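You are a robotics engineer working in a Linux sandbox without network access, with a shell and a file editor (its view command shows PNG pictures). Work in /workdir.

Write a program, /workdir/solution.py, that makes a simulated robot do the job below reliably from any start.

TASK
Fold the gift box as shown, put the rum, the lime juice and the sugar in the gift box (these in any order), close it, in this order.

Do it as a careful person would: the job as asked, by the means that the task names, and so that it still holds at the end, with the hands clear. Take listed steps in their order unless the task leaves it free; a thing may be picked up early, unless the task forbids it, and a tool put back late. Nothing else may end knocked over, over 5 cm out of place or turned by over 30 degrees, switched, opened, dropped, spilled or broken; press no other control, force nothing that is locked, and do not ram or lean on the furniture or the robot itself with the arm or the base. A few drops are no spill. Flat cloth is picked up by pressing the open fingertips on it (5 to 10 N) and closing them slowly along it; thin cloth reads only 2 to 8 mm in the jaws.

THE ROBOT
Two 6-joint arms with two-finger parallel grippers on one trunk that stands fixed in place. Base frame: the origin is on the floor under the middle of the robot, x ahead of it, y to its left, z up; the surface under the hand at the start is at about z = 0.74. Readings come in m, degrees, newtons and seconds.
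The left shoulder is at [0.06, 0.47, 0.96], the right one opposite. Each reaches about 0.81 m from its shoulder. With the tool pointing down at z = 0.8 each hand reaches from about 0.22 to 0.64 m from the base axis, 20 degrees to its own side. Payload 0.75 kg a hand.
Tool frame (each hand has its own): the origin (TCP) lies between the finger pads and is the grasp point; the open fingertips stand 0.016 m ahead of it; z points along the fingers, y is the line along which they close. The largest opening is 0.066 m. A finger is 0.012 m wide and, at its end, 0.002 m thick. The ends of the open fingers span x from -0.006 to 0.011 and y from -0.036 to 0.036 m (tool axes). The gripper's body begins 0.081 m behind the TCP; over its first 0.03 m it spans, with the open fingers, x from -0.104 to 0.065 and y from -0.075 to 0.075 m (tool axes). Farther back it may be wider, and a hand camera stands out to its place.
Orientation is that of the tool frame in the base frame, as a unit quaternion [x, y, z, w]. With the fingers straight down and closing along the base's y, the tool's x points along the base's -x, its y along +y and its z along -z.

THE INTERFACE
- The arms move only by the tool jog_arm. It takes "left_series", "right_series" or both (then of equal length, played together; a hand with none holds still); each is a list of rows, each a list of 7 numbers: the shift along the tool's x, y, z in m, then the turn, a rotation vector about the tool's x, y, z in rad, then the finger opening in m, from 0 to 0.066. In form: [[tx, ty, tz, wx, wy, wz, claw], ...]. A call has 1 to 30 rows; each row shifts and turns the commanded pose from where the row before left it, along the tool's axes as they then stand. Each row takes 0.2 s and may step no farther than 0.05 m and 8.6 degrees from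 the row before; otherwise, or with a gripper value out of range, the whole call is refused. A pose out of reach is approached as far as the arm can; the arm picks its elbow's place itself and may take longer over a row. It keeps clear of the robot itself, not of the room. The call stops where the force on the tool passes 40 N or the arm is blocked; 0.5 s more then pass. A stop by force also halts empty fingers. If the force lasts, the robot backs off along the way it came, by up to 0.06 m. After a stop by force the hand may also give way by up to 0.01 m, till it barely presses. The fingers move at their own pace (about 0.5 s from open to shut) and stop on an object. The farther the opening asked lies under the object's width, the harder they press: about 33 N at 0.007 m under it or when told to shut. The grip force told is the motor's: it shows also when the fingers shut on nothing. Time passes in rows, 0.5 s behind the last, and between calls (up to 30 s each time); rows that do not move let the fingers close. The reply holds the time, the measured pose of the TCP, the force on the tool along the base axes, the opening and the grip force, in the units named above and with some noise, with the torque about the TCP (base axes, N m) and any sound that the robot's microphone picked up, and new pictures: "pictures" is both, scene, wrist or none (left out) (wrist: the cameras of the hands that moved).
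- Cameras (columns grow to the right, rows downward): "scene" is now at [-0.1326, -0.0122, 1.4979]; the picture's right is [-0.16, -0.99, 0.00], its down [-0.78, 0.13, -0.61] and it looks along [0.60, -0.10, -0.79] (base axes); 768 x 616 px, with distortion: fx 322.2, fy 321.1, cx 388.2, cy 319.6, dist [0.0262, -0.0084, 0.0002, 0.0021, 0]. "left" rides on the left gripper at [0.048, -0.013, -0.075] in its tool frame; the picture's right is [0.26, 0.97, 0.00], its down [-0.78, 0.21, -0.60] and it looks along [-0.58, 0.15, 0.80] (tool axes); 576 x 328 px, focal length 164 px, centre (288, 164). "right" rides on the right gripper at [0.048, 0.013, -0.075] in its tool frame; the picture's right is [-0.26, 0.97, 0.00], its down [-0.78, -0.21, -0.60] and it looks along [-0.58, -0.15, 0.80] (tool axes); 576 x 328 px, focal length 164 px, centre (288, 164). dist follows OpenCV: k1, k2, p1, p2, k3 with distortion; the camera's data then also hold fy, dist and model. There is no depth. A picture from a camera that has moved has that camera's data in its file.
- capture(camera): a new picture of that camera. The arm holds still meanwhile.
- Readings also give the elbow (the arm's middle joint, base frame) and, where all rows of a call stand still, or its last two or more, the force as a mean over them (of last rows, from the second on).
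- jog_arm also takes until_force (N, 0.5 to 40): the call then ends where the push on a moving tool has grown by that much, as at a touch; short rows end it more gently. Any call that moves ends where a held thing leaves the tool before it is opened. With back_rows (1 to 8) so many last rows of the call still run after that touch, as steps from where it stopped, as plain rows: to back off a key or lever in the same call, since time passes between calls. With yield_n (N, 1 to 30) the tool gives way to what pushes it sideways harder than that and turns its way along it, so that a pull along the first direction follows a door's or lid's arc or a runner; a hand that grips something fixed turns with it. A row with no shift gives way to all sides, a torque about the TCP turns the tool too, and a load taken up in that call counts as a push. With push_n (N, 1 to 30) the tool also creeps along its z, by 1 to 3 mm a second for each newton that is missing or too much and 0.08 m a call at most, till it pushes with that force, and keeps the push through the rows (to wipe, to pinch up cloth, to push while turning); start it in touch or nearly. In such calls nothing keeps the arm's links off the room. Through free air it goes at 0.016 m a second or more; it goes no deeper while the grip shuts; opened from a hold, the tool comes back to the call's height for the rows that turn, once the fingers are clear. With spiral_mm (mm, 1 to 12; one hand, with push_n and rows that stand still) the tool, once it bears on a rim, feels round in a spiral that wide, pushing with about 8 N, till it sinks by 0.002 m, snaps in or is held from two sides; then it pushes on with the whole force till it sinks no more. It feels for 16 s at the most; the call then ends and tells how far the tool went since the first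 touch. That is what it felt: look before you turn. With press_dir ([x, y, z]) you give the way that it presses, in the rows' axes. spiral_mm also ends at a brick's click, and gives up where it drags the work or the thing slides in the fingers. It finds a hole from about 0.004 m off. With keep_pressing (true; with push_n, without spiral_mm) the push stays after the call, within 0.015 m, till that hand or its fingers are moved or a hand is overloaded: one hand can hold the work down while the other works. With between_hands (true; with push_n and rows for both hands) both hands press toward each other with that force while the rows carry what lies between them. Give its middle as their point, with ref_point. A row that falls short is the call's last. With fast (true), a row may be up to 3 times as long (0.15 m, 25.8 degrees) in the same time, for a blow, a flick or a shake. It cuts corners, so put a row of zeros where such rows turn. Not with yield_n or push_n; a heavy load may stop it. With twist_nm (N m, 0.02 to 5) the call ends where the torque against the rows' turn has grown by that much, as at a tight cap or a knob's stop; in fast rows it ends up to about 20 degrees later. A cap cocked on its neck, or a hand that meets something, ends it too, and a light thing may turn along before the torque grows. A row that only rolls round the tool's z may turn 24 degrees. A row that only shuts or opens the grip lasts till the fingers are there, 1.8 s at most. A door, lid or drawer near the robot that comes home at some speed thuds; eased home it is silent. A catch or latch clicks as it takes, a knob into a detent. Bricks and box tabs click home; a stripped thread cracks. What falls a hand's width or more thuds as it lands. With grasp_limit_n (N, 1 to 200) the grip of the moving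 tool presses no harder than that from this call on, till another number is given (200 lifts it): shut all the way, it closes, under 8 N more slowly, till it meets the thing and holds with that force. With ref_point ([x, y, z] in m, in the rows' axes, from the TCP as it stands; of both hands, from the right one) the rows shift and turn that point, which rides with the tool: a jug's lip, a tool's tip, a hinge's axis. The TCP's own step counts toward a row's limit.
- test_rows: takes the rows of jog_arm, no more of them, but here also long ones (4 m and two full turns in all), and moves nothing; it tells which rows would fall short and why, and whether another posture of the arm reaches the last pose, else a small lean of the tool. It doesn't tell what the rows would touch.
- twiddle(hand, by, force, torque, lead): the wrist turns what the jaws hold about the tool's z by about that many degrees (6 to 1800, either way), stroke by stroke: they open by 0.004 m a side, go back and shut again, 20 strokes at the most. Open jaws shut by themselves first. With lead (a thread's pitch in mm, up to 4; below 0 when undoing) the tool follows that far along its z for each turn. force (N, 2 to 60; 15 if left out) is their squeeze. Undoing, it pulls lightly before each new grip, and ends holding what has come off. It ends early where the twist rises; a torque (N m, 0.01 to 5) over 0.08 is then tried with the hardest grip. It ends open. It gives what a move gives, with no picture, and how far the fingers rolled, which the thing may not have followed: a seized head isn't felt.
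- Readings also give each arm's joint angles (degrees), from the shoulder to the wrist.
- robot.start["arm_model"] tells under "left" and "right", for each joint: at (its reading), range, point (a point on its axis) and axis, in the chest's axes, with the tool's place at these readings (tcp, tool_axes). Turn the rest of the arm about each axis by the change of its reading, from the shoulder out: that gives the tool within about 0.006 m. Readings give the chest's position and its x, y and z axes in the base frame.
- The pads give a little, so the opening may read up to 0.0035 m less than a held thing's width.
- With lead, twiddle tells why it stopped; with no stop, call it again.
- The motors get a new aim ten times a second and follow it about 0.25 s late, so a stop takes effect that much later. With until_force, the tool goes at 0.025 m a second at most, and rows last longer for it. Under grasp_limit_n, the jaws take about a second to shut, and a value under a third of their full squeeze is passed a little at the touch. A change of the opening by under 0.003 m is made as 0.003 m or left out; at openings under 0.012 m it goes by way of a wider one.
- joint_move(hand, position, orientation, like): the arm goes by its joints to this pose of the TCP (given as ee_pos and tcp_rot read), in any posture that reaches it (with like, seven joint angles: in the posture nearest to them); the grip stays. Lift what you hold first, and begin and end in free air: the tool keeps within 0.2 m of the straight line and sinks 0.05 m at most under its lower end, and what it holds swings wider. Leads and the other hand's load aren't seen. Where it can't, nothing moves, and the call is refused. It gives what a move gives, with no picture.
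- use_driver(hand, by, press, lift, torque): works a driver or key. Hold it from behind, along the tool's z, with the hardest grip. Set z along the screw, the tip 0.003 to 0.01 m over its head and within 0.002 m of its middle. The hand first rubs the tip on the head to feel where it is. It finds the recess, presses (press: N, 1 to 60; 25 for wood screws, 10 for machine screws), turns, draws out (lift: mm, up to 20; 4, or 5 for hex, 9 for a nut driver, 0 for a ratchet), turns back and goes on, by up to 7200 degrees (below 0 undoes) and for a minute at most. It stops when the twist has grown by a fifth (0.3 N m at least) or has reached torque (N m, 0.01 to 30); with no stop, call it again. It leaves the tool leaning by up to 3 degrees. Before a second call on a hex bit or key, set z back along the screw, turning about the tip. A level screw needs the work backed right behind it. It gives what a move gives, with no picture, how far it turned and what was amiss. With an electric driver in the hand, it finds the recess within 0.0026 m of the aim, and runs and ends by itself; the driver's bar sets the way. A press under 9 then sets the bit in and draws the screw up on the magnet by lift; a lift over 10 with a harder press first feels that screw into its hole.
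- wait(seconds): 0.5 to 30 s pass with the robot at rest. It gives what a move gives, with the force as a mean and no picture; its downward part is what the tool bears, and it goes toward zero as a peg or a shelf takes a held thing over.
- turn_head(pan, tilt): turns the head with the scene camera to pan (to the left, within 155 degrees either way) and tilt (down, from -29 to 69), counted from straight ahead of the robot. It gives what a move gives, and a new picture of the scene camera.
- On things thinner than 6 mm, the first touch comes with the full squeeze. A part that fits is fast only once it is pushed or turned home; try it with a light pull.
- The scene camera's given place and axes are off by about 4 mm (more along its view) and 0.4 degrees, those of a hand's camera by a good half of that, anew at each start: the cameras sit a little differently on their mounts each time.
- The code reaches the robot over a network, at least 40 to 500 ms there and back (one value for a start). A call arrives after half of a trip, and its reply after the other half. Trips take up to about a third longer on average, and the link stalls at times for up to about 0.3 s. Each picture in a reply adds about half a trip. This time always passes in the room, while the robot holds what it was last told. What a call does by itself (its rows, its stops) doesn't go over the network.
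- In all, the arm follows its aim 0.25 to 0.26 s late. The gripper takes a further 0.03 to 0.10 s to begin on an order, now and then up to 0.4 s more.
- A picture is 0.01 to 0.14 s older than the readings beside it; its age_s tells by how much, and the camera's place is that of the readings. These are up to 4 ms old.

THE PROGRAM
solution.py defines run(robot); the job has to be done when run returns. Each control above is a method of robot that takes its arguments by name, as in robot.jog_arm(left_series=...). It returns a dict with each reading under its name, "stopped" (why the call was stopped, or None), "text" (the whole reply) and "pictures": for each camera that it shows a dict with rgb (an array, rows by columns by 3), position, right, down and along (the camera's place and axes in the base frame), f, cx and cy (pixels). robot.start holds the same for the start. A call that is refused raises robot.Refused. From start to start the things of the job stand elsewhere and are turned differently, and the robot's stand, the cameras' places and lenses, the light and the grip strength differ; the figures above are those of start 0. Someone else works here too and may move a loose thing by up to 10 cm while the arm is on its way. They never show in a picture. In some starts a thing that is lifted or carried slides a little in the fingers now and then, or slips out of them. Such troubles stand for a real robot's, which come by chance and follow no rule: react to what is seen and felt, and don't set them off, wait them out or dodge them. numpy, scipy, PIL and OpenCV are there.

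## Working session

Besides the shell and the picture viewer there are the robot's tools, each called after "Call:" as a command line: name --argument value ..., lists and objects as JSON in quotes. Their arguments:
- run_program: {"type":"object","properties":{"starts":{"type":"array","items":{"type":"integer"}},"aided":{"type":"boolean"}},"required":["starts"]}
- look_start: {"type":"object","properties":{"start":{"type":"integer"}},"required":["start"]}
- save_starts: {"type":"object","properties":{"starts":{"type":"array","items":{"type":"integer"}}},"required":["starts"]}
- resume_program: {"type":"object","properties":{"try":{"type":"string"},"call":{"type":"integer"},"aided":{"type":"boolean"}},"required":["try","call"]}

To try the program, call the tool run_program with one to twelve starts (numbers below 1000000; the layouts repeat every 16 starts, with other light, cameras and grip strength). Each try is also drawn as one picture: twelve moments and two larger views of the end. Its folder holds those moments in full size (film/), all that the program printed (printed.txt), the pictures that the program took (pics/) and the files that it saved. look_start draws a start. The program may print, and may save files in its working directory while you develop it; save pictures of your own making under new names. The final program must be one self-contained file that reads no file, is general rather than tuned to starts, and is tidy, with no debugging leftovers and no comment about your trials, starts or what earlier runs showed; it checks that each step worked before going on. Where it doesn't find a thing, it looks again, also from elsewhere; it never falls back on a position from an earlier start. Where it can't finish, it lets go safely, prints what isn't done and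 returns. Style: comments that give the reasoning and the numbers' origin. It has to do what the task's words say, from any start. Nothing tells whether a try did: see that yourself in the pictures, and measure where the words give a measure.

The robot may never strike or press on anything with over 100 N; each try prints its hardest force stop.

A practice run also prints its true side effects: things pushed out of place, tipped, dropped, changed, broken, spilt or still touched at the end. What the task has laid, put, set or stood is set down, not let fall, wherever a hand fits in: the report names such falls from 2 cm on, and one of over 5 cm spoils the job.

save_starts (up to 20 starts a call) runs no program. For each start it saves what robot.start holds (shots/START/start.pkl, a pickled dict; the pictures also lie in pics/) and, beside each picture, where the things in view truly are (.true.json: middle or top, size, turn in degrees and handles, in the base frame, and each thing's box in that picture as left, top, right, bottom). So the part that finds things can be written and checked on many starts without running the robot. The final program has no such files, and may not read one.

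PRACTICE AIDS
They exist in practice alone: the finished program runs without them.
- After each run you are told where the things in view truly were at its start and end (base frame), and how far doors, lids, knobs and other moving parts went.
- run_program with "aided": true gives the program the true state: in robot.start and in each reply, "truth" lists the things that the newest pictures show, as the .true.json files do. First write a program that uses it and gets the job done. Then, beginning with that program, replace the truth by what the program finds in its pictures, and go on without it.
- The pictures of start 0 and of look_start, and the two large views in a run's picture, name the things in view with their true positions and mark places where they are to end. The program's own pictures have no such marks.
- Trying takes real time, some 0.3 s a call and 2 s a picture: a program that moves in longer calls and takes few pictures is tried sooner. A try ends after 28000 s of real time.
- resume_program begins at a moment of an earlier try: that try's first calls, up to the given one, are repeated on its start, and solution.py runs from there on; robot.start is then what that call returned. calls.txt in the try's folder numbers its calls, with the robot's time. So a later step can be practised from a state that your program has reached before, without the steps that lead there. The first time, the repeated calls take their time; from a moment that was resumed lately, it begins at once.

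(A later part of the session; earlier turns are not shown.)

```bash
cd /workdir; cat dev/motion.py; cat dev/items.py; cat dev/run.py
```

```text
import re
from functools import partial

import numpy as np
import cv2
from scipy.spatial.transform import Rotation

HANDS = ("left", "right")
TABLE = 0.74
TIP = 0.016
OPEN = 0.066


def turn(vec):
    """Rotation matrix of a rotation vector."""
    return cv2.Rodrigues(np.asarray(vec, float))[0]


def turn_between(a, b):
    """Rotation vector (outer axes) that takes orientation a to orientation b."""
    return Rotation.from_matrix(b @ a.T).as_rotvec()


def unit(v):
    v = np.asarray(v, float)
    return v / np.linalg.norm(v)


def frame(rot=np.eye(3), pos=(0, 0, 0)):
    m = np.eye(4)
    m[:3, :3], m[:3, 3] = rot, pos
    return m


def inverse(m):
    return frame(m[:3, :3].T, -m[:3, :3].T @ m[:3, 3])


def apply(m, points):
    return np.asarray(points, float) @ m[:3, :3].T + m[:3, 3]


def blend(a, b, s):
    return frame(turn(s * turn_between(a[:3, :3], b[:3, :3])) @ a[:3, :3], a[:3, 3] + s * (b[:3, 3] - a[:3, 3]))


def gap(a, b):
    return np.linalg.norm(a[:3, 3] - b[:3, 3]), np.degrees(np.linalg.norm(turn_between(a[:3, :3], b[:3, :3])))


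TO_TIP = frame(pos=(0, 0, TIP))
MOVING = [0, 1, 3, 4, 5, 6]
MAX_ROLL, SPARE_ROLL = np.radians([170, 22])
STIFFNESS = np.array([155.0, 155, 155, 80, 80, 80])


class Stop(Exception):
    """A step can't go on as planned."""


class Arm:
    """Kinematics of one arm; all poses are those of the point between the fingertips."""

    def __init__(self, name, start):
        self.name = name
        model, chest = start["arm_model"][name], np.array(start["chest position"])
        self.axes = np.array([unit(model["axis"][j]) for j in MOVING])
        self.points = np.array(model["point"])[MOVING] + chest
        self.q0 = np.radians(model["at"])[MOVING]
        self.limits = np.radians(model["range"])[MOVING]
        self.limits[5] += [-SPARE_ROLL, SPARE_ROLL]
        u, _, vt = np.linalg.svd(np.array(model["tool_axes"]).T)
        self.home = frame(u @ vt, np.array(model["tcp"]) + chest) @ TO_TIP
        self.error = np.zeros(6)
        self.friction = np.radians([[0, -0.4, 0, 0, -0.2, 0], [0.2, 1.15, 0.58, 0.25, 0.35, 0.25]]).T.copy()
        self.doubt = np.tile(np.diag(np.radians([0.5, 0.15]) ** 2), (6, 1, 1))
        self.read(start)
        self.resync()
        self.opening = float(np.clip(self.width, 0, OPEN))

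    def read(self, reply):
        n = self.name
        self.reading = frame(Rotation.from_quat(reply[n + "_tcp_rot"]).as_matrix(), reply[n + "_ee_pos"]) @ TO_TIP
        self.q = self.solve(self.reading, np.radians(reply[n + "_joint angles"])[MOVING])[0]
        self.width = reply[n + "_gripper_width"]
        self.force = np.array(reply[n + "_contact_force"])

    def resync(self):
        """The robot now commands the pose that it measures."""
        self.command, self.goal = self.reading.copy(), self.q.copy()
        self.slack, self.load, self.travel = np.zeros((3, 6))
        self.push = np.zeros(3)

    @property
    def pose(self):
        return self.forward(self.q + self.error)[0]

    @property
    def aim(self):
        return self.forward(self.goal + self.error)[0]

    def forward(self, q):
        rot, pos, axes, points = np.eye(3), np.zeros(3), [], []
        for axis, point, angle in zip(self.axes, self.points, q - self.q0):
            axes.append(rot @ axis)
            points.append(rot @ point + pos)
            step = turn(axis * angle)
            pos = pos + rot @ (point - step @ point)
            rot = rot @ step
        pose, axes, points = frame(rot, pos) @ self.home, np.array(axes), np.array(points)
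        return pose, np.vstack([np.cross(axes, pose[:3, 3] - points).T, axes.T]), points

    def solve(self, pose, q, rounds=40):
        for _ in range(rounds):
            now, jac, _ = self.forward(q)
            miss = np.r_[pose[:3, 3] - now[:3, 3], cv2.Rodrigues(pose[:3, :3] @ now[:3, :3].T)[0].ravel()]
            if np.abs(miss).max() < 2e-5:
                break
            step = np.linalg.solve(jac.T @ jac + 1e-5 * np.eye(6), jac.T @ miss)
            q = np.clip(q + step * min(1, 0.3 / np.abs(step).max()), *self.limits.T)
        return q, np.abs(miss).max()

    def posture(self, pose):
        """True joint angles for a pose, with the elbow up and the wrist bent down; None if out of reach."""
        for roll in (0, 2, -2):
            q, miss = self.solve(pose, np.array([0.7, 0.5, 1.7, 0, 0.9, roll]))
            if miss < 1e-3 and q[4] > 0 and abs(q[3]) < 2.3:
                return q
        return None

    def follow(self, poses, q):
        """True joint angles along these poses, going on from q."""
        path = []
        for pose in poses:
            q, miss = self.solve(pose, q)
            if miss > 2e-3:
                raise Stop(f"the {self.name} hand can't reach {pose[:3, 3].round(3)}")
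            path.append(q)
        return path

    def lead(self, path, forces):
        """Commands that make the joints follow this path and the tips push with these forces."""
        commands = []
        for q, force in zip(path, forces):
            q = np.r_[q[:5], np.clip(q[5], -MAX_ROLL, MAX_ROLL)]
            step, load = q - self.error - self.goal, self.forward(q)[1][:3].T @ force / STIFFNESS
            self.slack = np.clip(self.slack + 12 * step + 3 * (load - self.load), -self.friction[:, 1], self.friction[:, 1])
            self.travel = np.where(step * self.travel >= 0, self.travel, 0) + step
            self.goal, self.load, self.push = q - self.error, load, force
            commands.append(self.forward(self.goal + self.friction[:, 0] + self.slack + load)[0])
        return commands

    def learn(self, moved):
        """After a move through free air, what each joint lags is its friction plus its unbalanced weight."""
        lag = self.solve(self.command, self.q)[0] - self.q
        for j in range(6):
            self.doubt[j] += np.diag(np.radians([0.3, 0.03]) ** 2) * min(1.0, moved / 0.15)
            if abs(self.travel[j]) < np.radians(1.0) or (j in (3, 5) and abs(self.q[4]) < 0.25):
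                continue
            seen = np.array([1.0, np.sign(self.travel[j])])
            gain = self.doubt[j] @ seen / (seen @ self.doubt[j] @ seen + np.radians(0.13) ** 2)
            self.friction[j] += gain * (lag[j] - seen @ self.friction[j])
            self.doubt[j] -= np.outer(gain, seen @ self.doubt[j])
        self.friction[:, 1] = np.maximum(self.friction[:, 1], np.radians(0.05))

    def rows(self, commands):
        rows, last = [], self.command @ inverse(TO_TIP)
        for command in commands:
            now = command @ inverse(TO_TIP)
            step = inverse(last) @ now
            rows.append([*map(float, step[:3, 3]), *map(float, Rotation.from_matrix(step[:3, :3]).as_rotvec()), self.opening])
            last = now
        return rows


def sample(start, waypoints, step, step_deg=6.0):
    poses = []
    for end in waypoints:
        dist, angle = gap(start, end)
        n = max(1, int(np.ceil(max(dist / step, angle / step_deg) - 1e-6)))
        poses += [blend(start, end, (i + 1) / n) for i in range(n)]
        start = end
    return poses


class Body:
    def __init__(self, robot):
        self.robot = robot
        self.arms = {h: Arm(h, robot.start) for h in HANDS}
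        self.clicks, self.carrying = 0, False

    def take(self, reply):
        self.clicks += str(reply.get("heard", "")).count("click")
        for arm in self.arms.values():
            arm.read(reply)
        if reply["stopped"]:
            for arm in self.arms.values():
                arm.resync()
            raise Stop(reply["stopped"])

    def play(self, hand, commands, **options):
        arm, other = self.arms[hand], self.arms[HANDS[hand == "left"]]
        state, pinning = (arm.goal, arm.slack, arm.load, arm.push), other.push
        while commands:
            commands = sample(arm.command, commands, 0.04, 8.0)
            rows, arm.command = arm.rows(commands[:30]), commands[:30][-1]
            try:
                self.take(self.robot.jog_arm(**{hand + "_series": rows}, **options))
                commands = commands[30:]
            except Stop as stop:
                # Board that springs out from between the fingers ends a call as a dropped thing does.
                if self.carrying or "left the tool" not in str(stop):
                    raise
                row = re.search(r"row (\d+)", str(stop))
                commands = commands[min(int(row[1]) if row else 1, len(commands) - 1):] if len(commands) > 1 else []
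                if pinning.any():
                    self.press(other.name, pinning, 2)
                arm.goal, arm.slack, arm.load, arm.push = state

    def move(self, hand, waypoints, step=0.02, opening=None, push=None, **options):
        """Along straight lines; push is a force (base axes) or a function of the pose that gives one."""
        arm = self.arms[hand]
        poses = sample(arm.aim, waypoints, step)
        moved = gap(arm.aim, poses[-1])[0]
        if opening is not None:
            arm.opening = float(opening)
        forces = [np.zeros(3) if push is None else push(p) if callable(push) else np.array(push, float) for p in poses]
        self.play(hand, arm.lead(arm.follow(poses, arm.goal + arm.error), forces), **options)
        if push is None:
            arm.learn(moved)

    def trace(self, hand, poses, forces, **options):
        """One row a pose, each with the force (base axes) that the tips are to exert there."""
        arm = self.arms[hand]
        self.play(hand, arm.lead(arm.follow(poses, arm.goal + arm.error), forces), **options)

    def together(self, **paths):
        """Both hands at once; each path is that hand's poses (30 at most) and the forces to exert there."""
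        series = {}
        for hand, (poses, forces) in paths.items():
            arm = self.arms[hand]
            commands = arm.lead(arm.follow(poses, arm.goal + arm.error), forces)
            series[hand + "_series"], arm.command = arm.rows(commands), commands[-1]
        self.take(self.robot.jog_arm(**series))

    def swing(self, hand, pose, opening=None):
        """Through free air by the joints, which can't run into the wrist's singular pose or a joint's end."""
        arm = self.arms[hand]
        start, end = arm.goal + arm.error, arm.posture(pose)
        if end is None:
            raise Stop(f"the {hand} hand can't reach {pose[:3, 3].round(3)}")
        moved = gap(arm.aim, pose)[0]
        n = int(max(moved / 0.025, np.abs(end - start).max() / 0.1)) + 2
        if opening is not None:
            arm.opening = float(opening)
        ease = np.sin(np.linspace(0, np.pi / 2, n + 1)[1:])
        self.play(hand, arm.lead([start + s * (end - start) for s in ease], np.zeros((n, 3))))
        arm.learn(moved)

    def press(self, hand, force, rows=4, **options):
        """Lean on what the tips touch with this force (base axes), without dragging it."""
        arm = self.arms[hand]
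        arm.goal, arm.load = arm.q.copy(), np.zeros(6)
        goal = arm.lead([arm.q + arm.error], [np.array(force, float)])[0]
        self.play(hand, [blend(arm.command, goal, (i + 1) / rows) for i in range(rows)], **options)

    def grip(self, hand, opening, rows=3, **options):
        arm = self.arms[hand]
        arm.opening = float(opening)
        self.play(hand, [arm.command] * rows, **options)


def strip(half, v0, v1):
    return mirrored([(half, v0), (half, v1)])


class Item:
    """A thing that lies flat. Its axes: x across, y along it toward the cap; all sizes in mm.

    parts are convex outlines, marks are (outline, value) on the top; feature maps colours to about 1 on the thing."""

    def __init__(self, name, size, parts, marks, feature, least, place):
        self.name, self.parts, self.marks, self.feature = name, parts, marks, feature
        self.width, self.length, self.height = size
        self.least = least
        self.place = frame(turn([0, 0, np.pi]), [place[0] / 1000, place[1] / 1000, BOARD])
        self.corners = np.array([(x / 1000, y / 1000, 0) for outline in parts for x, y in outline])

    def templates(self, yaw, slant, cell):
        """(Expected feature, where it counts) for the outline and for the marks, in the plane of the top, where
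        the foot shows shifted by slant (m)."""
        half = int((self.length / 2 + 35) / 1000 / cell)

        def drawn(outlines, shifts):
            image = np.zeros((8 * half + 4,) * 2, np.float32)
            for outline in outlines:
                points = np.array(outline) / 1000 @ turn([0, 0, yaw])[:2, :2].T
                corners = np.vstack([points + s for s in shifts])[:, ::-1] / cell * 4 + 4 * half + 1.5
                cv2.fillConvexPoly(image, cv2.convexHull(np.round(corners).astype(np.int32)), 1)
            return cv2.GaussianBlur(cv2.resize(image, (2 * half + 1,) * 2, interpolation=cv2.INTER_AREA), (0, 0), 0.0013 / cell)

        disc = lambda r: cv2.getStructuringElement(cv2.MORPH_ELLIPSE, (2 * round(r / cell) + 1,) * 2)
        whole, marks = drawn(self.parts, [0, slant]), drawn(self.marks, [0])
        pairs = [(whole, cv2.dilate(whole, disc(0.012)) * (1 - cv2.dilate(marks, disc(0.002))))]
        return pairs + [(1 - marks, cv2.erode(drawn(self.parts[:1], [0]), disc(0.002)))] * bool(self.marks)

    def match(self, view, camera, middle, reach, cell, yaws, floor):
        """Correlates the plan view round a place with the thing's looks: the best score and turn for each cell, and the cells."""
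        top = floor + self.height / 1000
        steps = [np.arange(-round(r / cell), round(r / cell) + 1) * cell for r in np.add(reach, self.length / 2000 + 0.035)]
        grid = np.stack(np.meshgrid(*steps, indexing="ij"), -1) + middle
        points = apply(inverse(camera), np.dstack([grid, np.full(grid.shape[:2], top)]))
        pixels = view.pixels(points)
        seen = view.inside(pixels) & (points[..., 2] > 0.02)
        rgb = view.colours(pixels)
        usual = np.median(rgb[seen], 0) if seen.any() else np.ones(3)
        # The robot's parts are dark and wider than a label's stripe.
        dark = (rgb.max(2) < 0.45 * usual.max()) & (np.ptp(rgb, axis=2) < 25)
        seen &= cv2.morphologyEx(dark.astype(np.uint8), cv2.MORPH_OPEN, np.ones((round(0.012 / cell),) * 2)) == 0
        image, seen = (self.feature(rgb + 4, usual + 4) * seen).astype(np.float32), seen.astype(np.float32)
        slant = (camera[:2, 3] - middle) * (top - floor) / (camera[2, 3] - floor)
        total = lambda a, kernel: cv2.matchTemplate(a, kernel.astype(np.float32), cv2.TM_CCORR)

        def likeness(looks, counts):
            n = total(seen, counts) + 1
            mean, expected = total(image, counts) / n, total(seen, counts * looks) / n
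            spread = (total(image ** 2, counts) / n - mean ** 2).clip(0) + 0.1 ** 2
            spread *= (total(seen, counts * looks ** 2) / n - expected ** 2).clip(0.03)
            return (total(image, counts * looks) / n - mean * expected) / np.sqrt(spread) * np.minimum(1, 1.3 * n / counts.sum())

        scores = np.array([[likeness(*pair) for pair in self.templates(yaw, slant, cell)] for yaw in yaws]).clip(0)
        scores = scores.prod(1) ** (1 / scores.shape[1])
        half = (len(grid) - scores.shape[1]) // 2
        return scores, grid[half:-half, half:-half]

    def refine(self, view, camera, pose, floor=TABLE):
        """Best score and pose near this one, or near this one turned end for end."""
        best = []
        for start in yaw_of(pose) + np.array([0, np.pi]):
            place, yaw = pose[:2, 3], start
            for reach, cell, step in ((0.016, 0.002, 5.0), (0.004, 0.001, 1.5)):
                yaws = yaw + np.radians(step) * np.arange(-3, 4)
                scores, grid = self.match(view, camera, place, (reach, reach), cell, yaws, floor)
                k, i, j = np.unravel_index(scores.argmax(), scores.shape)
                place, yaw = grid[i, j], yaws[k]
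            best.append((float(scores.max()), frame(turn([0, 0, yaw]), [*place, floor])))
        return max(best, key=lambda found: found[0])

    def find(self, view, camera, middle, reach, floor=TABLE):
        """Best score and pose within reach (x, y) of a place."""
        yaws = np.radians(np.arange(0, 360, 15))
        scores, grid = self.match(view, camera, np.array(middle), reach, CELL, yaws, floor)
        peaks, found = scores.max(0), []
        for _ in range(3):
            cell = np.unravel_index(peaks.argmax(), peaks.shape)
            found.append(self.refine(view, camera, frame(turn([0, 0, yaws[scores[(..., *cell)].argmax()]]), [*grid[cell], floor]), floor))
            peaks[np.linalg.norm(grid - grid[cell], axis=2) < 0.04] = -1
            if found[-1][0] > 0.8:
                break
        return max(found, key=lambda found: found[0])


def yaw_of(pose):
    return np.arctan2(pose[1, 0], pose[0, 0])


def whiteness(rgb, usual):
    return np.clip(np.log(rgb.min(-1) / usual.min()) / 0.4, -2, 2)


def greenness(rgb, usual):
    green = lambda c: (2 * c[..., 1] - c[..., 0] - c[..., 2]) / c.sum(-1)
    return np.clip((green(rgb) - green(usual) - 0.05) / 0.2, 0, 1)


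def blueness(rgb, usual):
    return np.clip((tint_of(usual) - tint_of(rgb) - 0.06) / 0.15, 0, 1)


RUM = Item("rum", (52, 125, 22), [mirrored([(26, -62.5), (26, 25), (10, 43)]), strip(9, 43, 62.5)],
           [strip(20, 11.5, 17.5), strip(20, -56.5, -50.5)], whiteness, 0.56, (44, 14))
LIME = Item("lime juice", (44, 105, 20), [mirrored([(22, -52.5), (22, 17), (9, 33)]), strip(9, 33, 52.5)],
            [strip(16, -43, 1)], greenness, 0.5, (-46, 24))
SUGAR = Item("sugar", (50, 70, 22), [strip(25, -35, 35)], [], blueness, 0.66, (-5, -55))
ITEMS = (SUGAR, LIME, RUM)
for n in ('pinch','sweep','tuck_ear','pick','set_down','slide','lift_lid'): watch(Job,n)
def run(robot):
    drive(robot,UNTIL,BLOB)
```

```bash
cd /workdir; cat dev/vision.py; cat dev/dbg.py
```

```text
BOARD = 0.003


def mirrored(outline):
    return outline + [(-u, v) for u, v in reversed(outline)]


def blank_panels():
    """name: (parent, point of the crease, axis about which it folds up, outline), in mm."""
    panels = {
        "floor": (None, (0, 0), (1, 0), mirrored([(91.5, -96.7), (91.5, 96.7)])),
        "front wall": ("floor", (0, 96.7), (1, 0), mirrored([(91.5, 96.7), (91.5, 149.6)])),
        "wall top": ("front wall", (0, 149.6), (1, 0), mirrored([(89.5, 149.6), (89.3, 156.4)])),
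        "inner wall": ("wall top", (0, 156.4), (1, 0), mirrored([(89.3, 156.4), (87, 208.4)])),
        "back wall": ("floor", (0, -96.7), (-1, 0), mirrored([(91.5, -149.6), (91.5, -96.7)])),
        "lid": ("back wall", (0, -149.6), (-1, 0), mirrored([(87.2, -332.6), (87.2, -149.6)])),
        "flap": ("lid", (0, -332.6), (-1, 0), mirrored([(71.5, -376.6), (85.5, -332.6)])),
    }
    side = [(91.5, -93.1), (144.7, -93.1), (144.7, 93.1), (91.5, 93.1)]
    ear = [(93, 93.1), (143.5, 93.1), (143.5, 135), (135, 151.5), (93, 151.5)]
    wing = [(87.2, -330), (132.4, -312), (132.4, -207), (122, -186), (107, -167), (87.2, -154)]
    tab = [(32, 208.4), (65, 208.4), (62, 211.5), (35, 211.5)]
    for name, s in (("far", 1), ("near", -1)):
        panels[name + " side"] = ("floor", (s * 91.5, 0), (0, -s), [(s * u, v) for u, v in side])
        panels[name + " front ear"] = (name + " side", (0, 93.1), (1, 0), [(s * u, v) for u, v in ear])
        panels[name + " back ear"] = (name + " side", (0, -93.1), (-1, 0), [(s * u, -v) for u, v in ear])
        panels[name + " tab"] = ("inner wall", (0, 208.4), (1, 0), [(s * u, v) for u, v in tab])
        panels[name + " wing"] = ("lid", (s * 87.2, 0), (0, -s), [(s * u, v) for u, v in wing])
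    return panels


class Panel:
    """A convex piece of board, in the coordinates of the flat blank."""

    def __init__(self, parent, crease, axis, outline):
        self.parent = parent
        self.crease = np.array([crease[0] / 1000, crease[1] / 1000, BOARD / 2])
        self.axis = np.array([*axis, 0.0])
        corners = np.c_[np.array(outline) / 1000, np.zeros(len(outline))]
        self.corners = np.vstack([corners, corners + [0, 0, BOARD]])
        normals, offsets, rim = [[0, 0, 1], [0, 0, -1]], [BOARD, 0], []
        for a, b in zip(corners, np.roll(corners, -1, 0)):
            out = unit(np.cross(b - a, [0, 0, 1]))
            out *= np.sign(out @ (a - corners.mean(0)))
            normals.append(out)
            offsets.append(out @ a)
            n = max(1, round(np.linalg.norm(b - a) / 0.005))
            for s in (np.arange(n) + 0.5) / n:
                rim += [[a + s * (b - a) + [0, 0, z], unit(b - a), out, [0, 0, up]] for z, up in ((0, -1), (BOARD, 1))]
        self.normals, self.offsets = np.array(normals, float), np.array(offsets)
        self.rim = np.array(rim, float)

    def hit(self, origin, rays):
        """Distance along each ray to the panel; inf where it misses."""
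        rate = rays @ self.normals.T
        at = (self.offsets - self.normals @ origin) / np.where(np.abs(rate) < 1e-9, 1e-9, rate)
        enter, leave = np.where(rate < 0, at, 0).max(1), np.where(rate >= 0, at, np.inf).min(1)
        return np.where(enter < leave, enter, np.inf)


PANELS = {name: Panel(*spec) for name, spec in blank_panels().items()}


def folded(pose, angles):
    """Pose of each panel, for the floor's pose and the creases' angles (degrees)."""
    poses = {"floor": pose}
    for name, panel in PANELS.items():
        if panel.parent:
            rot = turn(panel.axis * np.radians(angles.get(name, 0.0)))
            poses[name] = poses[panel.parent] @ frame(rot, panel.crease - rot @ panel.crease)
    return poses


FINGER = np.array([(x, y, z) for xs, ys, z in (((-6, 11), (0, 2), 0), ((-14, 20), (0, 32), -52), ((-22, 22), (-4, 30), -97))
                   for x in xs for y in ys]) / 1000


class View:
    """A picture with its camera."""

    def __init__(self, picture, arm=None):
        u, _, vt = np.linalg.svd(np.array([picture["right"], picture["down"], picture["along"]], float).T)
        self.pose = frame(u @ vt, picture["position"])
        self.focal = np.array([picture["f"], picture.get("fy") or picture["f"]], float)
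        self.centre = np.array([picture["cx"], picture["cy"]], float) - 0.5
        self.dist = np.array(picture["dist"] if picture.get("dist") is not None else np.zeros(5), float)
        self.rgb = cv2.GaussianBlur(np.asarray(picture["rgb"], np.float32), (0, 0), 0.7)
        self.size = np.array(self.rgb.shape[1::-1])
        self.clear = np.ones(self.rgb.shape[:2], np.uint8)
        for side in (1, -1) if arm else ():
            corners = apply(inverse(self.pose) @ arm.reading, (FINGER + [0, arm.width / 2, 0]) * [1, side, 1])
            corners = corners[:, :2] / corners[:, 2:].clip(0.003) * self.focal + self.centre
            cv2.fillConvexPoly(self.clear, cv2.convexHull(corners.astype(np.int32)), 0)

    def pixels(self, points):
        """Pixels of points given in the camera's axes."""
        x, y = points[..., 0] / points[..., 2], points[..., 1] / points[..., 2]
        k1, k2, p1, p2, k3 = self.dist
        r2 = np.minimum(x * x + y * y, 3.0)
        grow = 1 + r2 * (k1 + r2 * (k2 + r2 * k3))
        bent = [x * grow + 2 * p1 * x * y + p2 * (r2 + 2 * x * x), y * grow + p1 * (r2 + 2 * y * y) + 2 * p2 * x * y]
        return np.stack(bent, -1) * self.focal + self.centre

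    def rays(self, pixels):
        rays = np.c_[(pixels - self.centre) / self.focal, np.ones(len(pixels))]
        for _ in range(5 if self.dist.any() else 0):
            rays[:, :2] += (pixels - self.pixels(rays)) / self.focal
        return rays

    def colours(self, pixels):
        grid = pixels.reshape(len(pixels), -1, 2).astype(np.float32)
        return cv2.remap(self.rgb, grid[..., 0], grid[..., 1], cv2.INTER_LINEAR).reshape(*pixels.shape[:-1], 3)

    def inside(self, pixels, margin=1):
        """Whether these pixels are in the picture and not hidden by the hand's own fingers."""
        cells = np.clip(np.nan_to_num(pixels), 0, self.size - 1).astype(int)
        return ((pixels >= margin) & (pixels <= self.size - 1 - margin)).all(-1) & (self.clear[cells[..., 1], cells[..., 0]] > 0)


def depth(poses, rays):
    """Distance to the board along rays from the origin, for panel poses in the camera's axes."""
    return np.min([PANELS[n].hit(inverse(m)[:3, 3], rays @ m[:3, :3]) for n, m in poses.items()], 0)


def silhouette(view, poses):
    """Points of the board's outline against its background: panel names, flat places, pixels, outward normals."""
    names, places, pixels, normals = [], [], [], []
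    for name, m in poses.items():
        rim = PANELS[name].rim
        point, along, out, up = apply(m, rim[:, 0]), *(rim[:, i] @ m[:3, :3].T for i in (1, 2, 3))
        # An edge is a contour where just one of its two faces looks at the camera.
        keep = ((point * out).sum(1) * (point * up).sum(1) < 0) & (point[:, 2] > 0.03)
        point, away = point[keep], np.cross(point, along)[keep]
        away *= np.sign((away * (out + up)[keep]).sum(1))[:, None]
        names += [name] * len(point)
        places.append(rim[keep, 0])
        pixels.append(view.pixels(point))
        normals.append(away[:, :2] / np.linalg.norm(away[:, :2], axis=1, keepdims=True))
    names, places, pixels, normals = np.array(names), np.vstack(places), np.vstack(pixels), np.vstack(normals)
    keep = view.inside(pixels, 4)
    for off in (1.0, 4.0):
        keep[keep] = np.isinf(depth(poses, view.rays(pixels[keep] + off * normals[keep])))
    return names[keep], places[keep], pixels[keep], normals[keep]


def find_edges(view, pixels, normals, reach):
    """How far out along each normal the board gives way to its background; nan where it doesn't."""
    offs = np.arange(-reach - 6, reach + 7.0)
    path = pixels[:, None] + offs[None, :, None] * normals[:, None]
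    rgb, seen = view.colours(path), view.inside(path)
    at = lambda values, shift: values[:, 6 + shift:len(offs) - 6 + shift]
    before, after = (at(rgb, -4) + at(rgb, -3)) / 2, (at(rgb, 3) + at(rgb, 4)) / 2
    seen = at(seen, -4) & at(seen, 4) & (after.sum(2) > DARK * before.sum(2))
    step = np.roll(rgb, 1, 1) - np.roll(rgb, -1, 1)
    brown = seen & (tint_of(before) > 0.06) & (tint_of(before) - tint_of(after) > 0.025) & ((before - after) @ [1, 0, -1] > 12)
    rows, found = np.arange(len(pixels)), np.full(len(pixels), np.nan)
    tests = [(brown, step @ [1, 0, -1], 3)]
    if reach <= ANY:
        # Board in bright light is bleached, and the floor is as brown as the board: there any sharp step counts.
        board = seen & ((tint_of(before) > 0.06) | (before.max(2) > 245)) & (np.linalg.norm(before - after, axis=2) > 12)
        tests.insert(0, (board, np.linalg.norm(step, axis=2), SHARP))
    for good, slope, least in tests:
        best = (good * at(slope, 0) / (1 + (offs[6:-6] / reach) ** 2)).argmax(1)
        around = slope[rows[:, None], best[:, None] + np.arange(4, 9)].clip(0) ** 2
        place = offs[best + 6] + around @ np.arange(-2, 3) / (around.sum(1) + 1e-6)
        found = np.where(good[rows, best] & (slope[rows, best + 6] > least), place, found)
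    return found


DARK, ANY, SHARP = 0.4, 6, 8


def fit(view, model, x, reaches):
    """Fits model(x) -> panel poses in the camera's axes to the outline seen; x is counted in standard deviations.

    Returns x, its covariance and how many outline points agree, of how many that nothing dark hides."""
    info, agree, total = np.eye(len(x)), 0, 0
    for reach in reaches:
        names, places, pixels, normals = silhouette(view, model(x))
        if len(names) < 8:
            return x, np.eye(len(x)), 0, 0
        offs = find_edges(view, pixels, normals, reach)
        ok = np.isfinite(offs)
        light = np.minimum(*(view.colours(pixels + k * normals).sum(1) for k in (-3, 3)))
        total = int((ok | (light > 0.45 * np.percentile(light, 90))).sum())
        names, places, normals, goal = names[ok], places[ok], normals[ok], (pixels + offs[:, None] * normals)[ok]
        groups = {n: names == n for n in set(names)}

        def misses(x):
            poses, points = model(x), np.zeros((len(places), 3))
            for n, rows in groups.items():
                points[rows] = apply(poses[n], places[rows])
            return ((view.pixels(points) - goal) * normals).sum(1)

        miss = misses(x)
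        jac = np.stack([(misses(x + d) - miss) / 1e-3 for d in np.eye(len(x)) * 1e-3], 1)
        step = np.zeros(len(x))
        for scale in np.array([1, 0.5, 0.3, 0.2, 0.2]) * max(reach, 4):
            weight = 0.3 / (1 + ((miss + jac @ step) / scale) ** 2) ** 2 / max(1.0, scale / 2) ** 2
            info = jac.T @ (jac * weight[:, None]) + np.eye(len(x))
            step = -np.linalg.solve(info, jac.T @ (weight * miss) + x)
        x = x + step
        agree = int((np.abs(miss + jac @ step) < 1.2).sum())
    return x, np.linalg.inv(info), agree, total


def nudged(pose, x):
    """The pose shifted by x[:3] and turned about its own origin by x[3:6], in outer axes."""
    return frame(turn(x[3:6]) @ pose[:3, :3], pose[:3, 3] + x[:3])


JOINTS = {"left": slice(0, 6), "right": slice(12, 18)}
MOUNT = {"left": slice(6, 12), "right": slice(18, 24), "scene": slice(24, 30)}
BOX = slice(30, 34)


class Tracker:
    """Kalman filter over the joints' zero errors, the cameras' mounts and the box's place (x, y, z, yaw)."""

    def __init__(self, body):
        self.body = body
        hand = [np.radians(2.0)] * 6 + [0.002] * 3 + [np.radians(0.25)] * 3
        self.cov = np.diag(np.array(hand * 2 + [0.004] * 3 + [np.radians(0.4)] * 3 + [0.01, 0.01, 0.001, 0.05]) ** 2)
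        self.state = np.zeros(34)
        self.state[BOX] = [0.4, 0, TABLE, 0]
        self.angles, self.unsure = dict.fromkeys(PANELS, 0.0), {}

    @staticmethod
    def box_at(state):
        return frame(turn([0, 0, state[BOX][3]]), state[BOX][:3])

    @property
    def box(self):
        return self.box_at(self.state)

    def place(self, pose):
        self.state[BOX] = [*pose[:2, 3], self.state[BOX][2], np.arctan2(pose[1, 0], pose[0, 0])]

    def loosen(self, shift=0.004, yaw=0.02):
        self.cov[BOX, BOX] += np.diag([shift, shift, 0, yaw]) ** 2

    def camera(self, name, view, state):
        if name == "scene":
            return view.pose @ nudged(np.eye(4), state[MOUNT[name]])
        arm = self.body.arms[name]
        return arm.forward(arm.q + state[JOINTS[name]])[0] @ nudged(inverse(arm.reading) @ view.pose, state[MOUNT[name]])

    def capture(self, name):
        return View(self.body.robot.capture(camera=name)["pictures"][name], self.body.arms.get(name))

    def expect(self, spread, angles):
        """Takes these creases to stand at these angles, give or take spread (degrees)."""
        self.angles.update(angles)
        self.unsure.update(dict.fromkeys(angles, spread))

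    def look(self, name, view=None, tries=1, options=({},)):
        """Updates the estimate from a picture; tells whether the box was seen where it was thought to be.

        options are other states of the creases that may hold; the one that explains the outline best is kept."""
        view = view or self.capture(name)
        unsure = {k: spread for k, spread in self.unsure.items() if spread} | {k: 8.0 for option in options for k in option}
        root, n, spread = np.linalg.cholesky(self.cov), len(self.state), np.array(list(unsure.values()))
        # Play in the joints makes each picture's camera pose a little its own.
        play = np.array([0.0007] * 3 + [0.003] * 3) * (0.2 if name == "scene" else 1)

        def angles(x, option):
            known = self.angles | option
            return known | {k: known[k] + d for k, d in zip(unsure, x[n + 6:] * spread)}

        def model(x, option):
            state = self.state + root @ x[:n]
            camera = nudged(self.camera(name, view, state), x[n:n + 6] * play)
            return folded(inverse(camera) @ self.box_at(state), angles(x, option))

        fits = []
        for i in range(tries + 1):
            guess = np.r_[np.random.default_rng(i).normal(size=n) * (i > 1), np.zeros(6 + len(unsure))]
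            reaches = [10, 6, 3, 3] if i == 0 else [30, 30, 20, 12, 6, 3, 3]
            fits += [(*fit(view, lambda x: model(x, option), guess, reaches), option) for option in options]
            x, cov, agree, total, option = max(fits, key=lambda f: f[2] - 0.5 * (f[3] - f[2]) - 0.5 * f[0] @ f[0])
            if agree > 0.75 * total:
                break
        good = agree >= 40 and agree > 0.4 * total
        self.last = (name, agree, total, round(float(np.linalg.norm(x)), 1), good)
        self.shown = (view, model(x, option))
        if good:
            self.angles = angles(x, option)
            self.unsure |= dict(zip(unsure, np.maximum(spread * np.sqrt(np.diag(cov))[n + 6:], 2.0)))
            self.state, self.cov = self.state + root @ x[:n], root @ cov[:n, :n] @ root.T
            for hand, arm in self.body.arms.items():
                arm.error = self.state[JOINTS[hand]].copy()
        return good

    def search(self, yaws, options=({},)):
        """Finds the box anywhere on the table in a scene picture, trying these turns (degrees)."""
        view = self.capture("scene")
        camera = self.camera("scene", view, self.state)
        rgb = plan_view(view, camera, TABLE)
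        tint = tint_of(rgb) - np.median(tint_of(rgb[OPEN_TABLE]))
        brown = np.clip((tint - 0.04) / 0.025, -1, 1) * (rgb.sum(2) > 0.6 * np.median(rgb[OPEN_TABLE].sum(1)))
        brown = np.where((brown > 0) & (rgb[..., 1] > rgb[..., 0]), 0, brown).astype(np.float32)
        best, half = (-np.inf,), 110
        for yaw in yaws:
            pose, mask = frame(turn([0, 0, np.radians(yaw)]), self.box[:3, 3]), np.zeros((2 * half + 1,) * 2, np.uint8)
            for name, m in folded(pose, self.angles).items():
                rays = apply(m, PANELS[name].corners) - camera[:3, 3]
                shade = camera[:2, 3] + rays[:, :2] * (TABLE - camera[2, 3]) / rays[:, 2:] - pose[:2, 3]
                cv2.fillConvexPoly(mask, cv2.convexHull(np.round(shade[:, ::-1] / CELL + half).astype(np.int32)), 1)
            score = cv2.filter2D(brown, -1, 2.0 * mask - cv2.dilate(mask, np.ones((13, 13))), borderType=cv2.BORDER_CONSTANT)
            cell = np.unravel_index(score.argmax(), score.shape)
            if score[cell] > best[0]:
                best = score[cell], frame(pose[:3, :3], [*GRID[cell], TABLE])
        self.place(best[1])
        self.loosen(0.01, 0.05)
        return self.look("scene", view, 4, options)


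CELL = 0.004
GRID = np.stack(np.meshgrid(np.arange(0.1, 0.86, CELL), np.arange(-0.68, 0.68, CELL), indexing="ij"), -1)
OPEN_TABLE = (np.abs(GRID[..., 0] - 0.43) < 0.12) & (np.abs(np.abs(GRID[..., 1]) - 0.45) < 0.15)


def plan_view(view, camera, height):
    """The picture as seen from straight above, for what lies at this height."""
    return view.colours(view.pixels(apply(inverse(camera), np.dstack([GRID, np.full(GRID.shape[:2], height)]))))


def tint_of(rgb):
    return (rgb[..., 0] - rgb[..., 2]) / (rgb.sum(-1) + 1)


def table_edge(view, camera):
    """x from which on the table is seen to be there."""
    rgb = plan_view(view, camera, TABLE)
    usual = np.median(rgb[OPEN_TABLE], 0)
    light = rgb.sum(2) / usual.sum()
    bare = (np.abs(tint_of(rgb) - tint_of(usual)) < 0.035) & (light > 0.7) & (light < 1.4)
    share = bare[:, OPEN_TABLE.any(0)].mean(1)
    return GRID[np.flatnonzero((share < 0.35) & (GRID[:, 0, 0] < 0.34))[-1] + 1, 0, 0]

import pickle,sys,traceback
np.set_printoptions(precision=1,suppress=True,linewidth=200)
SHORT={'front wall':'FW','wall top':'WT','inner wall':'IW','left front ear':'fFE','right front ear':'nFE','left back ear':'fBE','right back ear':'nBE','lid flap':'FL','left side':'fS','right side':'nS','left lid wing':'fW','right lid wing':'nW','lid':'LID','back wall':'BW'}
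MINE={'FW':'front wall','WT':'wall top','IW':'inner wall','fFE':'far front ear','nFE':'near front ear','fBE':'far back ear','nBE':'near back ear','FL':'flap','fS':'far side','nS':'near side','fW':'far wing','nW':'near wing','LID':'lid','BW':'back wall'}
SAID={}; _print=print; LOG=[]; JOB=[]
def log(*a):
    with open('log.txt','a') as f: _print(*[round(float(x),1) if isinstance(x,(float,np.floating)) else x for x in a],file=f)
def print(*a): _print(*[str(x)[:110] for x in a]); log('!!',*a)
class Spy:
    """counts calls, keeps the newest truth"""
    def __init__(s,robot,n=0): s._r=robot; s.start=robot.start; s.Refused=robot.Refused; s.n=n; s.T={}; s.fresh={}; s.time=0; s.note(robot.start)
    def note(s,reply):
        t=reply.get('truth') or []; s.time=reply.get('time',s.time)
        if isinstance(t,dict): t=t['things']
        if reply.get('pictures'):
            s.fresh={x['name']:x for x in t}
            if 'gift box back wall' not in s.fresh and 'gift box lid' in s.fresh and 'gift box' in s.fresh:
                p=apply(inverse(true_box(s.fresh)),s.fresh['gift box lid']['pivot'])*1000
                s.fresh['gift box back wall']={'now':float(np.degrees(np.arctan2(p[2]-1.5,-96.7-p[1])))}
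            s.T.update(s.fresh)
    def __getattr__(s,k):
        f=getattr(s._r,k)
        def call(**kw):
            s.n+=1; r=f(**kw); s.note(r)
            if r.get('heard'): log('      SOUND',s.n,r['heard'])
            if r.get('stopped'): log('      STOP',s.n,r['stopped'][:90])
            for key in r:
                if 'out of reach' in key or 'short' in key: log('      REACH',s.n,key[:80],str(r[key])[:150])
            return r
        return call
def true_box(T):
    b=T['gift box']; a=np.radians((b['yaw']+360)%360-180)
    return frame(turn([0,0,a]),[b['centre'][0],b['centre'][1],TABLE])
def state(T):
    now={s:round(T['gift box '+n]['now']) for n,s in SHORT.items() if 'gift box '+n in T}
    for n in ('gift box','rum','lime juice','sugar'):
        if n in T: b=T[n]; now[n.split()[-1] if n=='gift box' else n.split()[0]]='(%d %d %d y%d t%d)'%(*[round(1000*c) for c in b['centre']],(b['yaw']+(360 if n=='gift box' else 180))%360-180,b['tilt'])
    new={k:v for k,v in now.items() if (SAID.get(k)!=v if isinstance(v,str) else abs(SAID.get(k,0)-v)>1)}; SAID.update(new); return ' '.join('%s%s'%kv for kv in new.items())
def truth_angles(T): return {MINE[s]:T['gift box '+n]['now'] for n,s in SHORT.items() if 'gift box '+n in T}
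def wrong(eye,T):
    t=truth_angles(T); return ' '.join('%s %.0f/%.0f'%(s,eye.angles[n],t[n]) for s,n in MINE.items() if n in t and abs(eye.angles[n]-t[n])>(2.5 if s[1]=='S' else 5))
def snap(tag='',cam='scene'):
    r=JOB[0].robot
    if not r.T: log(tag,'#%d t%d'%(r.n,r.time)); return
    r.capture(camera=cam); log(tag,'#%d t%d'%(r.n,r.time),state(r.fresh))
def overlay(view,poses):
    im=view.rgb.clip(0,255).astype(np.uint8).copy()
    n,pl,px,nr=silhouette(view,poses); o=find_edges(view,px,nr,3) if len(px) else []
    for p,k in zip(px,o): cv2.circle(im,tuple((p+.5).astype(int)),1,(0,0,255) if abs(k)<1.2 else (255,0,0),-1)
    return im
def checkpoint(i,job):
    def dump(o): return {k:v for k,v in o.__dict__.items() if k not in ('body','eye','arms','robot','shown','things')}
    pickle.dump(dict(i=i,n=job.robot.n,T=job.robot.T,things={k.name:v for k,v in job.things.items()},job=dump(job),eye=dump(job.eye),body=dump(job.body),arms={h:dump(a) for h,a in job.arms.items()}),open('ck_%s.pkl'%i,'wb'))
def restore(robot,blob):
    import base64,zlib
    ds=[pickle.loads(zlib.decompress(base64.b64decode(b))) for b in blob]
    d=min(ds,key=lambda d:sum(np.linalg.norm((d['arms'][h]['reading']@inverse(TO_TIP))[:3,3]-robot.start[h+'_ee_pos']) for h in HANDS)); r=Spy(robot,d['n']); r.T={**d['T'],**r.T}
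    def make(c,v): o=c.__new__(c); o.__dict__.update(v); return o
    body=make(Body,d['body']); body.arms={h:make(Arm,v) for h,v in d['arms'].items()}; body.robot=r
    eye=make(Tracker,d['eye']); eye.body=body; job=make(Job,d['job']); job.body=body; job.eye=eye; job.arms=body.arms; job.robot=r
    job.things={it:d['things'][it.name] for it in ITEMS if it.name in d['things']}
    for k,v in FRESH.items(): job.__dict__.setdefault(k,v)
    return job,d['i']
FRESH={}
TRIES=5
_look=Tracker.look
LOOKS=[]
def spy_look(self,name,view=None,tries=1,options=({},)):
    view=view or self.capture(name); r=self.body.robot
    rec=dict(pos=view.pose[:3,3],mean=view.rgb.mean(),n=r.n,name=name,state=self.state.copy(),cov=self.cov.copy(),angles=dict(self.angles),unsure=dict(self.unsure),options=options,tries=tries,T=dict(r.fresh),arms={h:(a.q.copy(),a.reading.copy(),a.width) for h,a in self.body.arms.items()})
    ok=_look(self,name,view,tries,options); LOOKS.append(rec)
    e=''
    if 'gift box' in r.fresh: d=inverse(true_box(r.fresh))@self.box; e='err %s %.1f'%(d[:2,3]*1000,np.degrees(yaw_of(d)))
    log('      look #%d'%r.n,*self.last,e,'|',state(r.fresh),'| est/true',wrong(self,r.fresh))
    return ok
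Tracker.look=spy_look
def watch(cls,name,cam='scene'):
    f=getattr(cls,name)
    def g(self,*a,**k):
        out=f(self,*a,**k); snap('   after %s %s'%(name,' '.join(getattr(x,'name',str(x)) for x in a if isinstance(x,(int,str,Item)))),cam); return out
    setattr(cls,name,g)
_refine=Item.refine
def spy_refine(self,view,camera,pose,floor=TABLE):
    s,p=_refine(self,view,camera,pose,floor)
    if s>0.4: log('      item',self.name,'%.2f'%s,p[:2,3]*1000,np.degrees(yaw_of(p)))
    return s,p
Item.refine=spy_refine
_holds=Bench.holds
def spy_holds(self,hand,a,b):
    log('      width',hand,self.arms[hand].width*1000); return _holds(self,hand,a,b)
Bench.holds=spy_holds
_withdraw=Bench.withdraw
def spy_withdraw(self):
    snap('   FAILED')
    for h in HANDS:
        if self.arms[h].pose[2,3]<TABLE+0.2: snap('   FAILED '+h,h)
    _withdraw(self)
Bench.withdraw=spy_withdraw
def drive(robot,until=99,blob=None,skip=()):
    job,i0=restore(robot,blob) if blob else (Job(Spy(robot)),0); JOB.append(job)
    try:
        for i,(name,action) in enumerate(job.steps()):
            if i<i0 or i>until or i in skip: continue
            log('==',i,name); ok=job.do(name,action,TRIES); snap('   end'); checkpoint(i+1,job)
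            if not ok: print('GAVE UP',i,name); break
    finally:
        pickle.dump(LOOKS,open('looks.pkl','wb'))
    return job
```

```bash
cd /workdir; sed -n 553,567p dev/job.py; awk '/== 20/,0' runs/090_start7/log.txt | cut -c1-260 | head -60; ls runs/090_start7 runs/090_start7/pics | tail -50
```

```text
    def crease_wing(self, su):
        """Folds a standing wing nearly flat on the lid, while the left hand pins the lid."""
        wing = SIDE[su] + " wing"
        if not (self.holds("left", -1, 1) and self.where("left")[2] < 15):
            self.park("right")
            self.release("left", 25)
            self.hold("left", 0, -162, 0, 35)
        self.eye.expect(2, {"lid": 1, "back wall": -1})
        self.sweep("right", wing, (su * 87.2, -270), 45.2, 160, 10, -su * 12, 3)
        need(self.gauge("right", wing, (74, 94)) > 85, "the wing doesn't stay upright")

    def at_back_wall(self, angle, shift=np.zeros(3)):
        tip = np.array([0, -96.7, 1.5]) + radial(-V, angle, 52.9, 3) - np.interp(angle, [45, 90], [24, 14]) * radial(-V, max(angle, 62), 1)
        return self.behind(tip + shift)
== 20 put in the rum
      item rum 0.76 [410. 465.] 16.5
      item rum 0.48 [250. 650.] 176.5
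      item rum 0.50 [708. 128.] 143.5
      item rum 0.48 [321. -38.] -3.5
      item rum 0.87 [410. 462.] 16.5
      item rum 0.87 [409. 462.] 18.0
      width left 51.4
   after pick left rum #575 t1274 rum(411 461 751 y17 t0)
      look #580 left 40 100 1.9 False err [4.3 0.9] -0.9 | rum(352 27 822 y-90 t1) | est/true 
      look #581 scene 273 385 1.3 True err [0.7 0.4] 0.1 |  | est/true 
   after set_down left rum #586 t1302 rum(356 20 765 y-90 t27) sugar(416 -28 754 y-89 t0)
      item rum 0.73 [354.8  20.4] -88.9
   end #590 t1307 
== 21 close the box
      width left 59.4
      look #594 left 45 49 0.6 True err [-1.1  1.5] 0.1 |  | est/true 
      width left 8.3
      look #603 left 217 276 1.6 True err [-1.4 -0.8] -0.1 | BW36 box(365 71 741 y1 t0) rum(410 78 754 y-176 t0) lime(322 96 753 y-179 t0) sugar(360 18 754 y-179 t0) | est/true 
      look #606 right 34 106 0.7 False err [-1.4 -0.8] -0.1 | LID24 | est/true 
      look #607 scene 393 404 0.8 True err [-1.1  1.1] -0.3 |  | est/true 
   after press_lid  #611 t1368 fBE89 nBE89 LID73 BW86 box(365 71 741 y0 t0) rum(409 79 754 y-176 t0) lime(321 97 753 y-180 t0) sugar(359 19 754 y-179 t0)
   after press_lid  #616 t1387 fBE112 nBE112 LID78 BW91 box(364 72 741 y0 t0) lime(321 98 753 y-180 t0) sugar(358 19 754 y-179 t0)
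      look #625 scene 270 332 1.6 True err [-0.9  1.8] 0.4 | FL74 LID37 BW48 sugar(358 20 754 y-179 t0) | est/true LID 85/37 BW 93/48
   end #626 t1418 
575_scene.json
575_scene.png
579_right.json
579_right.png
581_right.json
581_right.png
585_scene.json
585_scene.png
590_right.json
590_right.png
596_scene.json
596_scene.png
598_right.json
598_right.png
600_scene.json
600_scene.png
603_scene.json
603_scene.png
606_left.json
606_left.png
608_left.json
608_left.png
613_scene.json
613_scene.png
618_left.json
618_left.png
619_scene.json
619_scene.png
624_scene.json
624_scene.png
626_left.json
626_left.png
628_scene.json
628_scene.png
632_left.json
632_left.png
641_left.json
641_left.png
644_right.json
644_right.png
645_scene.json
645_scene.png
649_scene.json
649_scene.png
654_scene.json
654_scene.png
663_scene.json
663_scene.png
664_scene.json
664_scene.png
```

```bash
cd /workdir; cat dev/pick.py; python3 dev/pick.py 2 090_start7:580,581,586,588
```

```text
import sys,glob,re
from PIL import Image,ImageDraw
# usage: pick.py cols run:call run:call ...   (call numbers as in calls.txt; run:all for every picture)
cols=int(sys.argv[1]); ims=[]
def table(r):
    d=glob.glob('/workdir/runs/%s*'%r.split('/')[0])[int(r.split('/')[1]) if '/' in r else 0]; pics=sorted(glob.glob(d+'/pics/*.png'),key=lambda f:int(f.split('/')[-1].split('_')[0]))
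    calls=[int(re.match(r'\s*(\d+)',l).group(1)) for l in open(d+'/calls.txt') if re.match(r'\s*\d+',l) and ('capture' in l or 'turn_head' in l)]
    n=min(len(pics),len(calls)); return dict(zip(calls[-n:],pics[-n:]))
for a in sys.argv[2:]:
    r,i=a.split(':'); t=table(r)
    for c in (t if i=='all' else map(int,i.split(','))):
        f=t[c]; im=Image.open(f).convert('RGB')
        im=im.crop((150,170,620,438)).resize((576,328),Image.LANCZOS) if 'scene' in f else im.rotate(180)
        ImageDraw.Draw(im).text((3,3),'%s:%d'%(r,c),fill=(255,0,0),font_size=16); ims.append(im)
W=Image.new('RGB',(576*cols,328*((len(ims)+cols-1)//cols)))
for k,im in enumerate(ims): W.paste(im,(576*(k%cols),328*(k//cols)))
W.save('/tmp/a.png')
```

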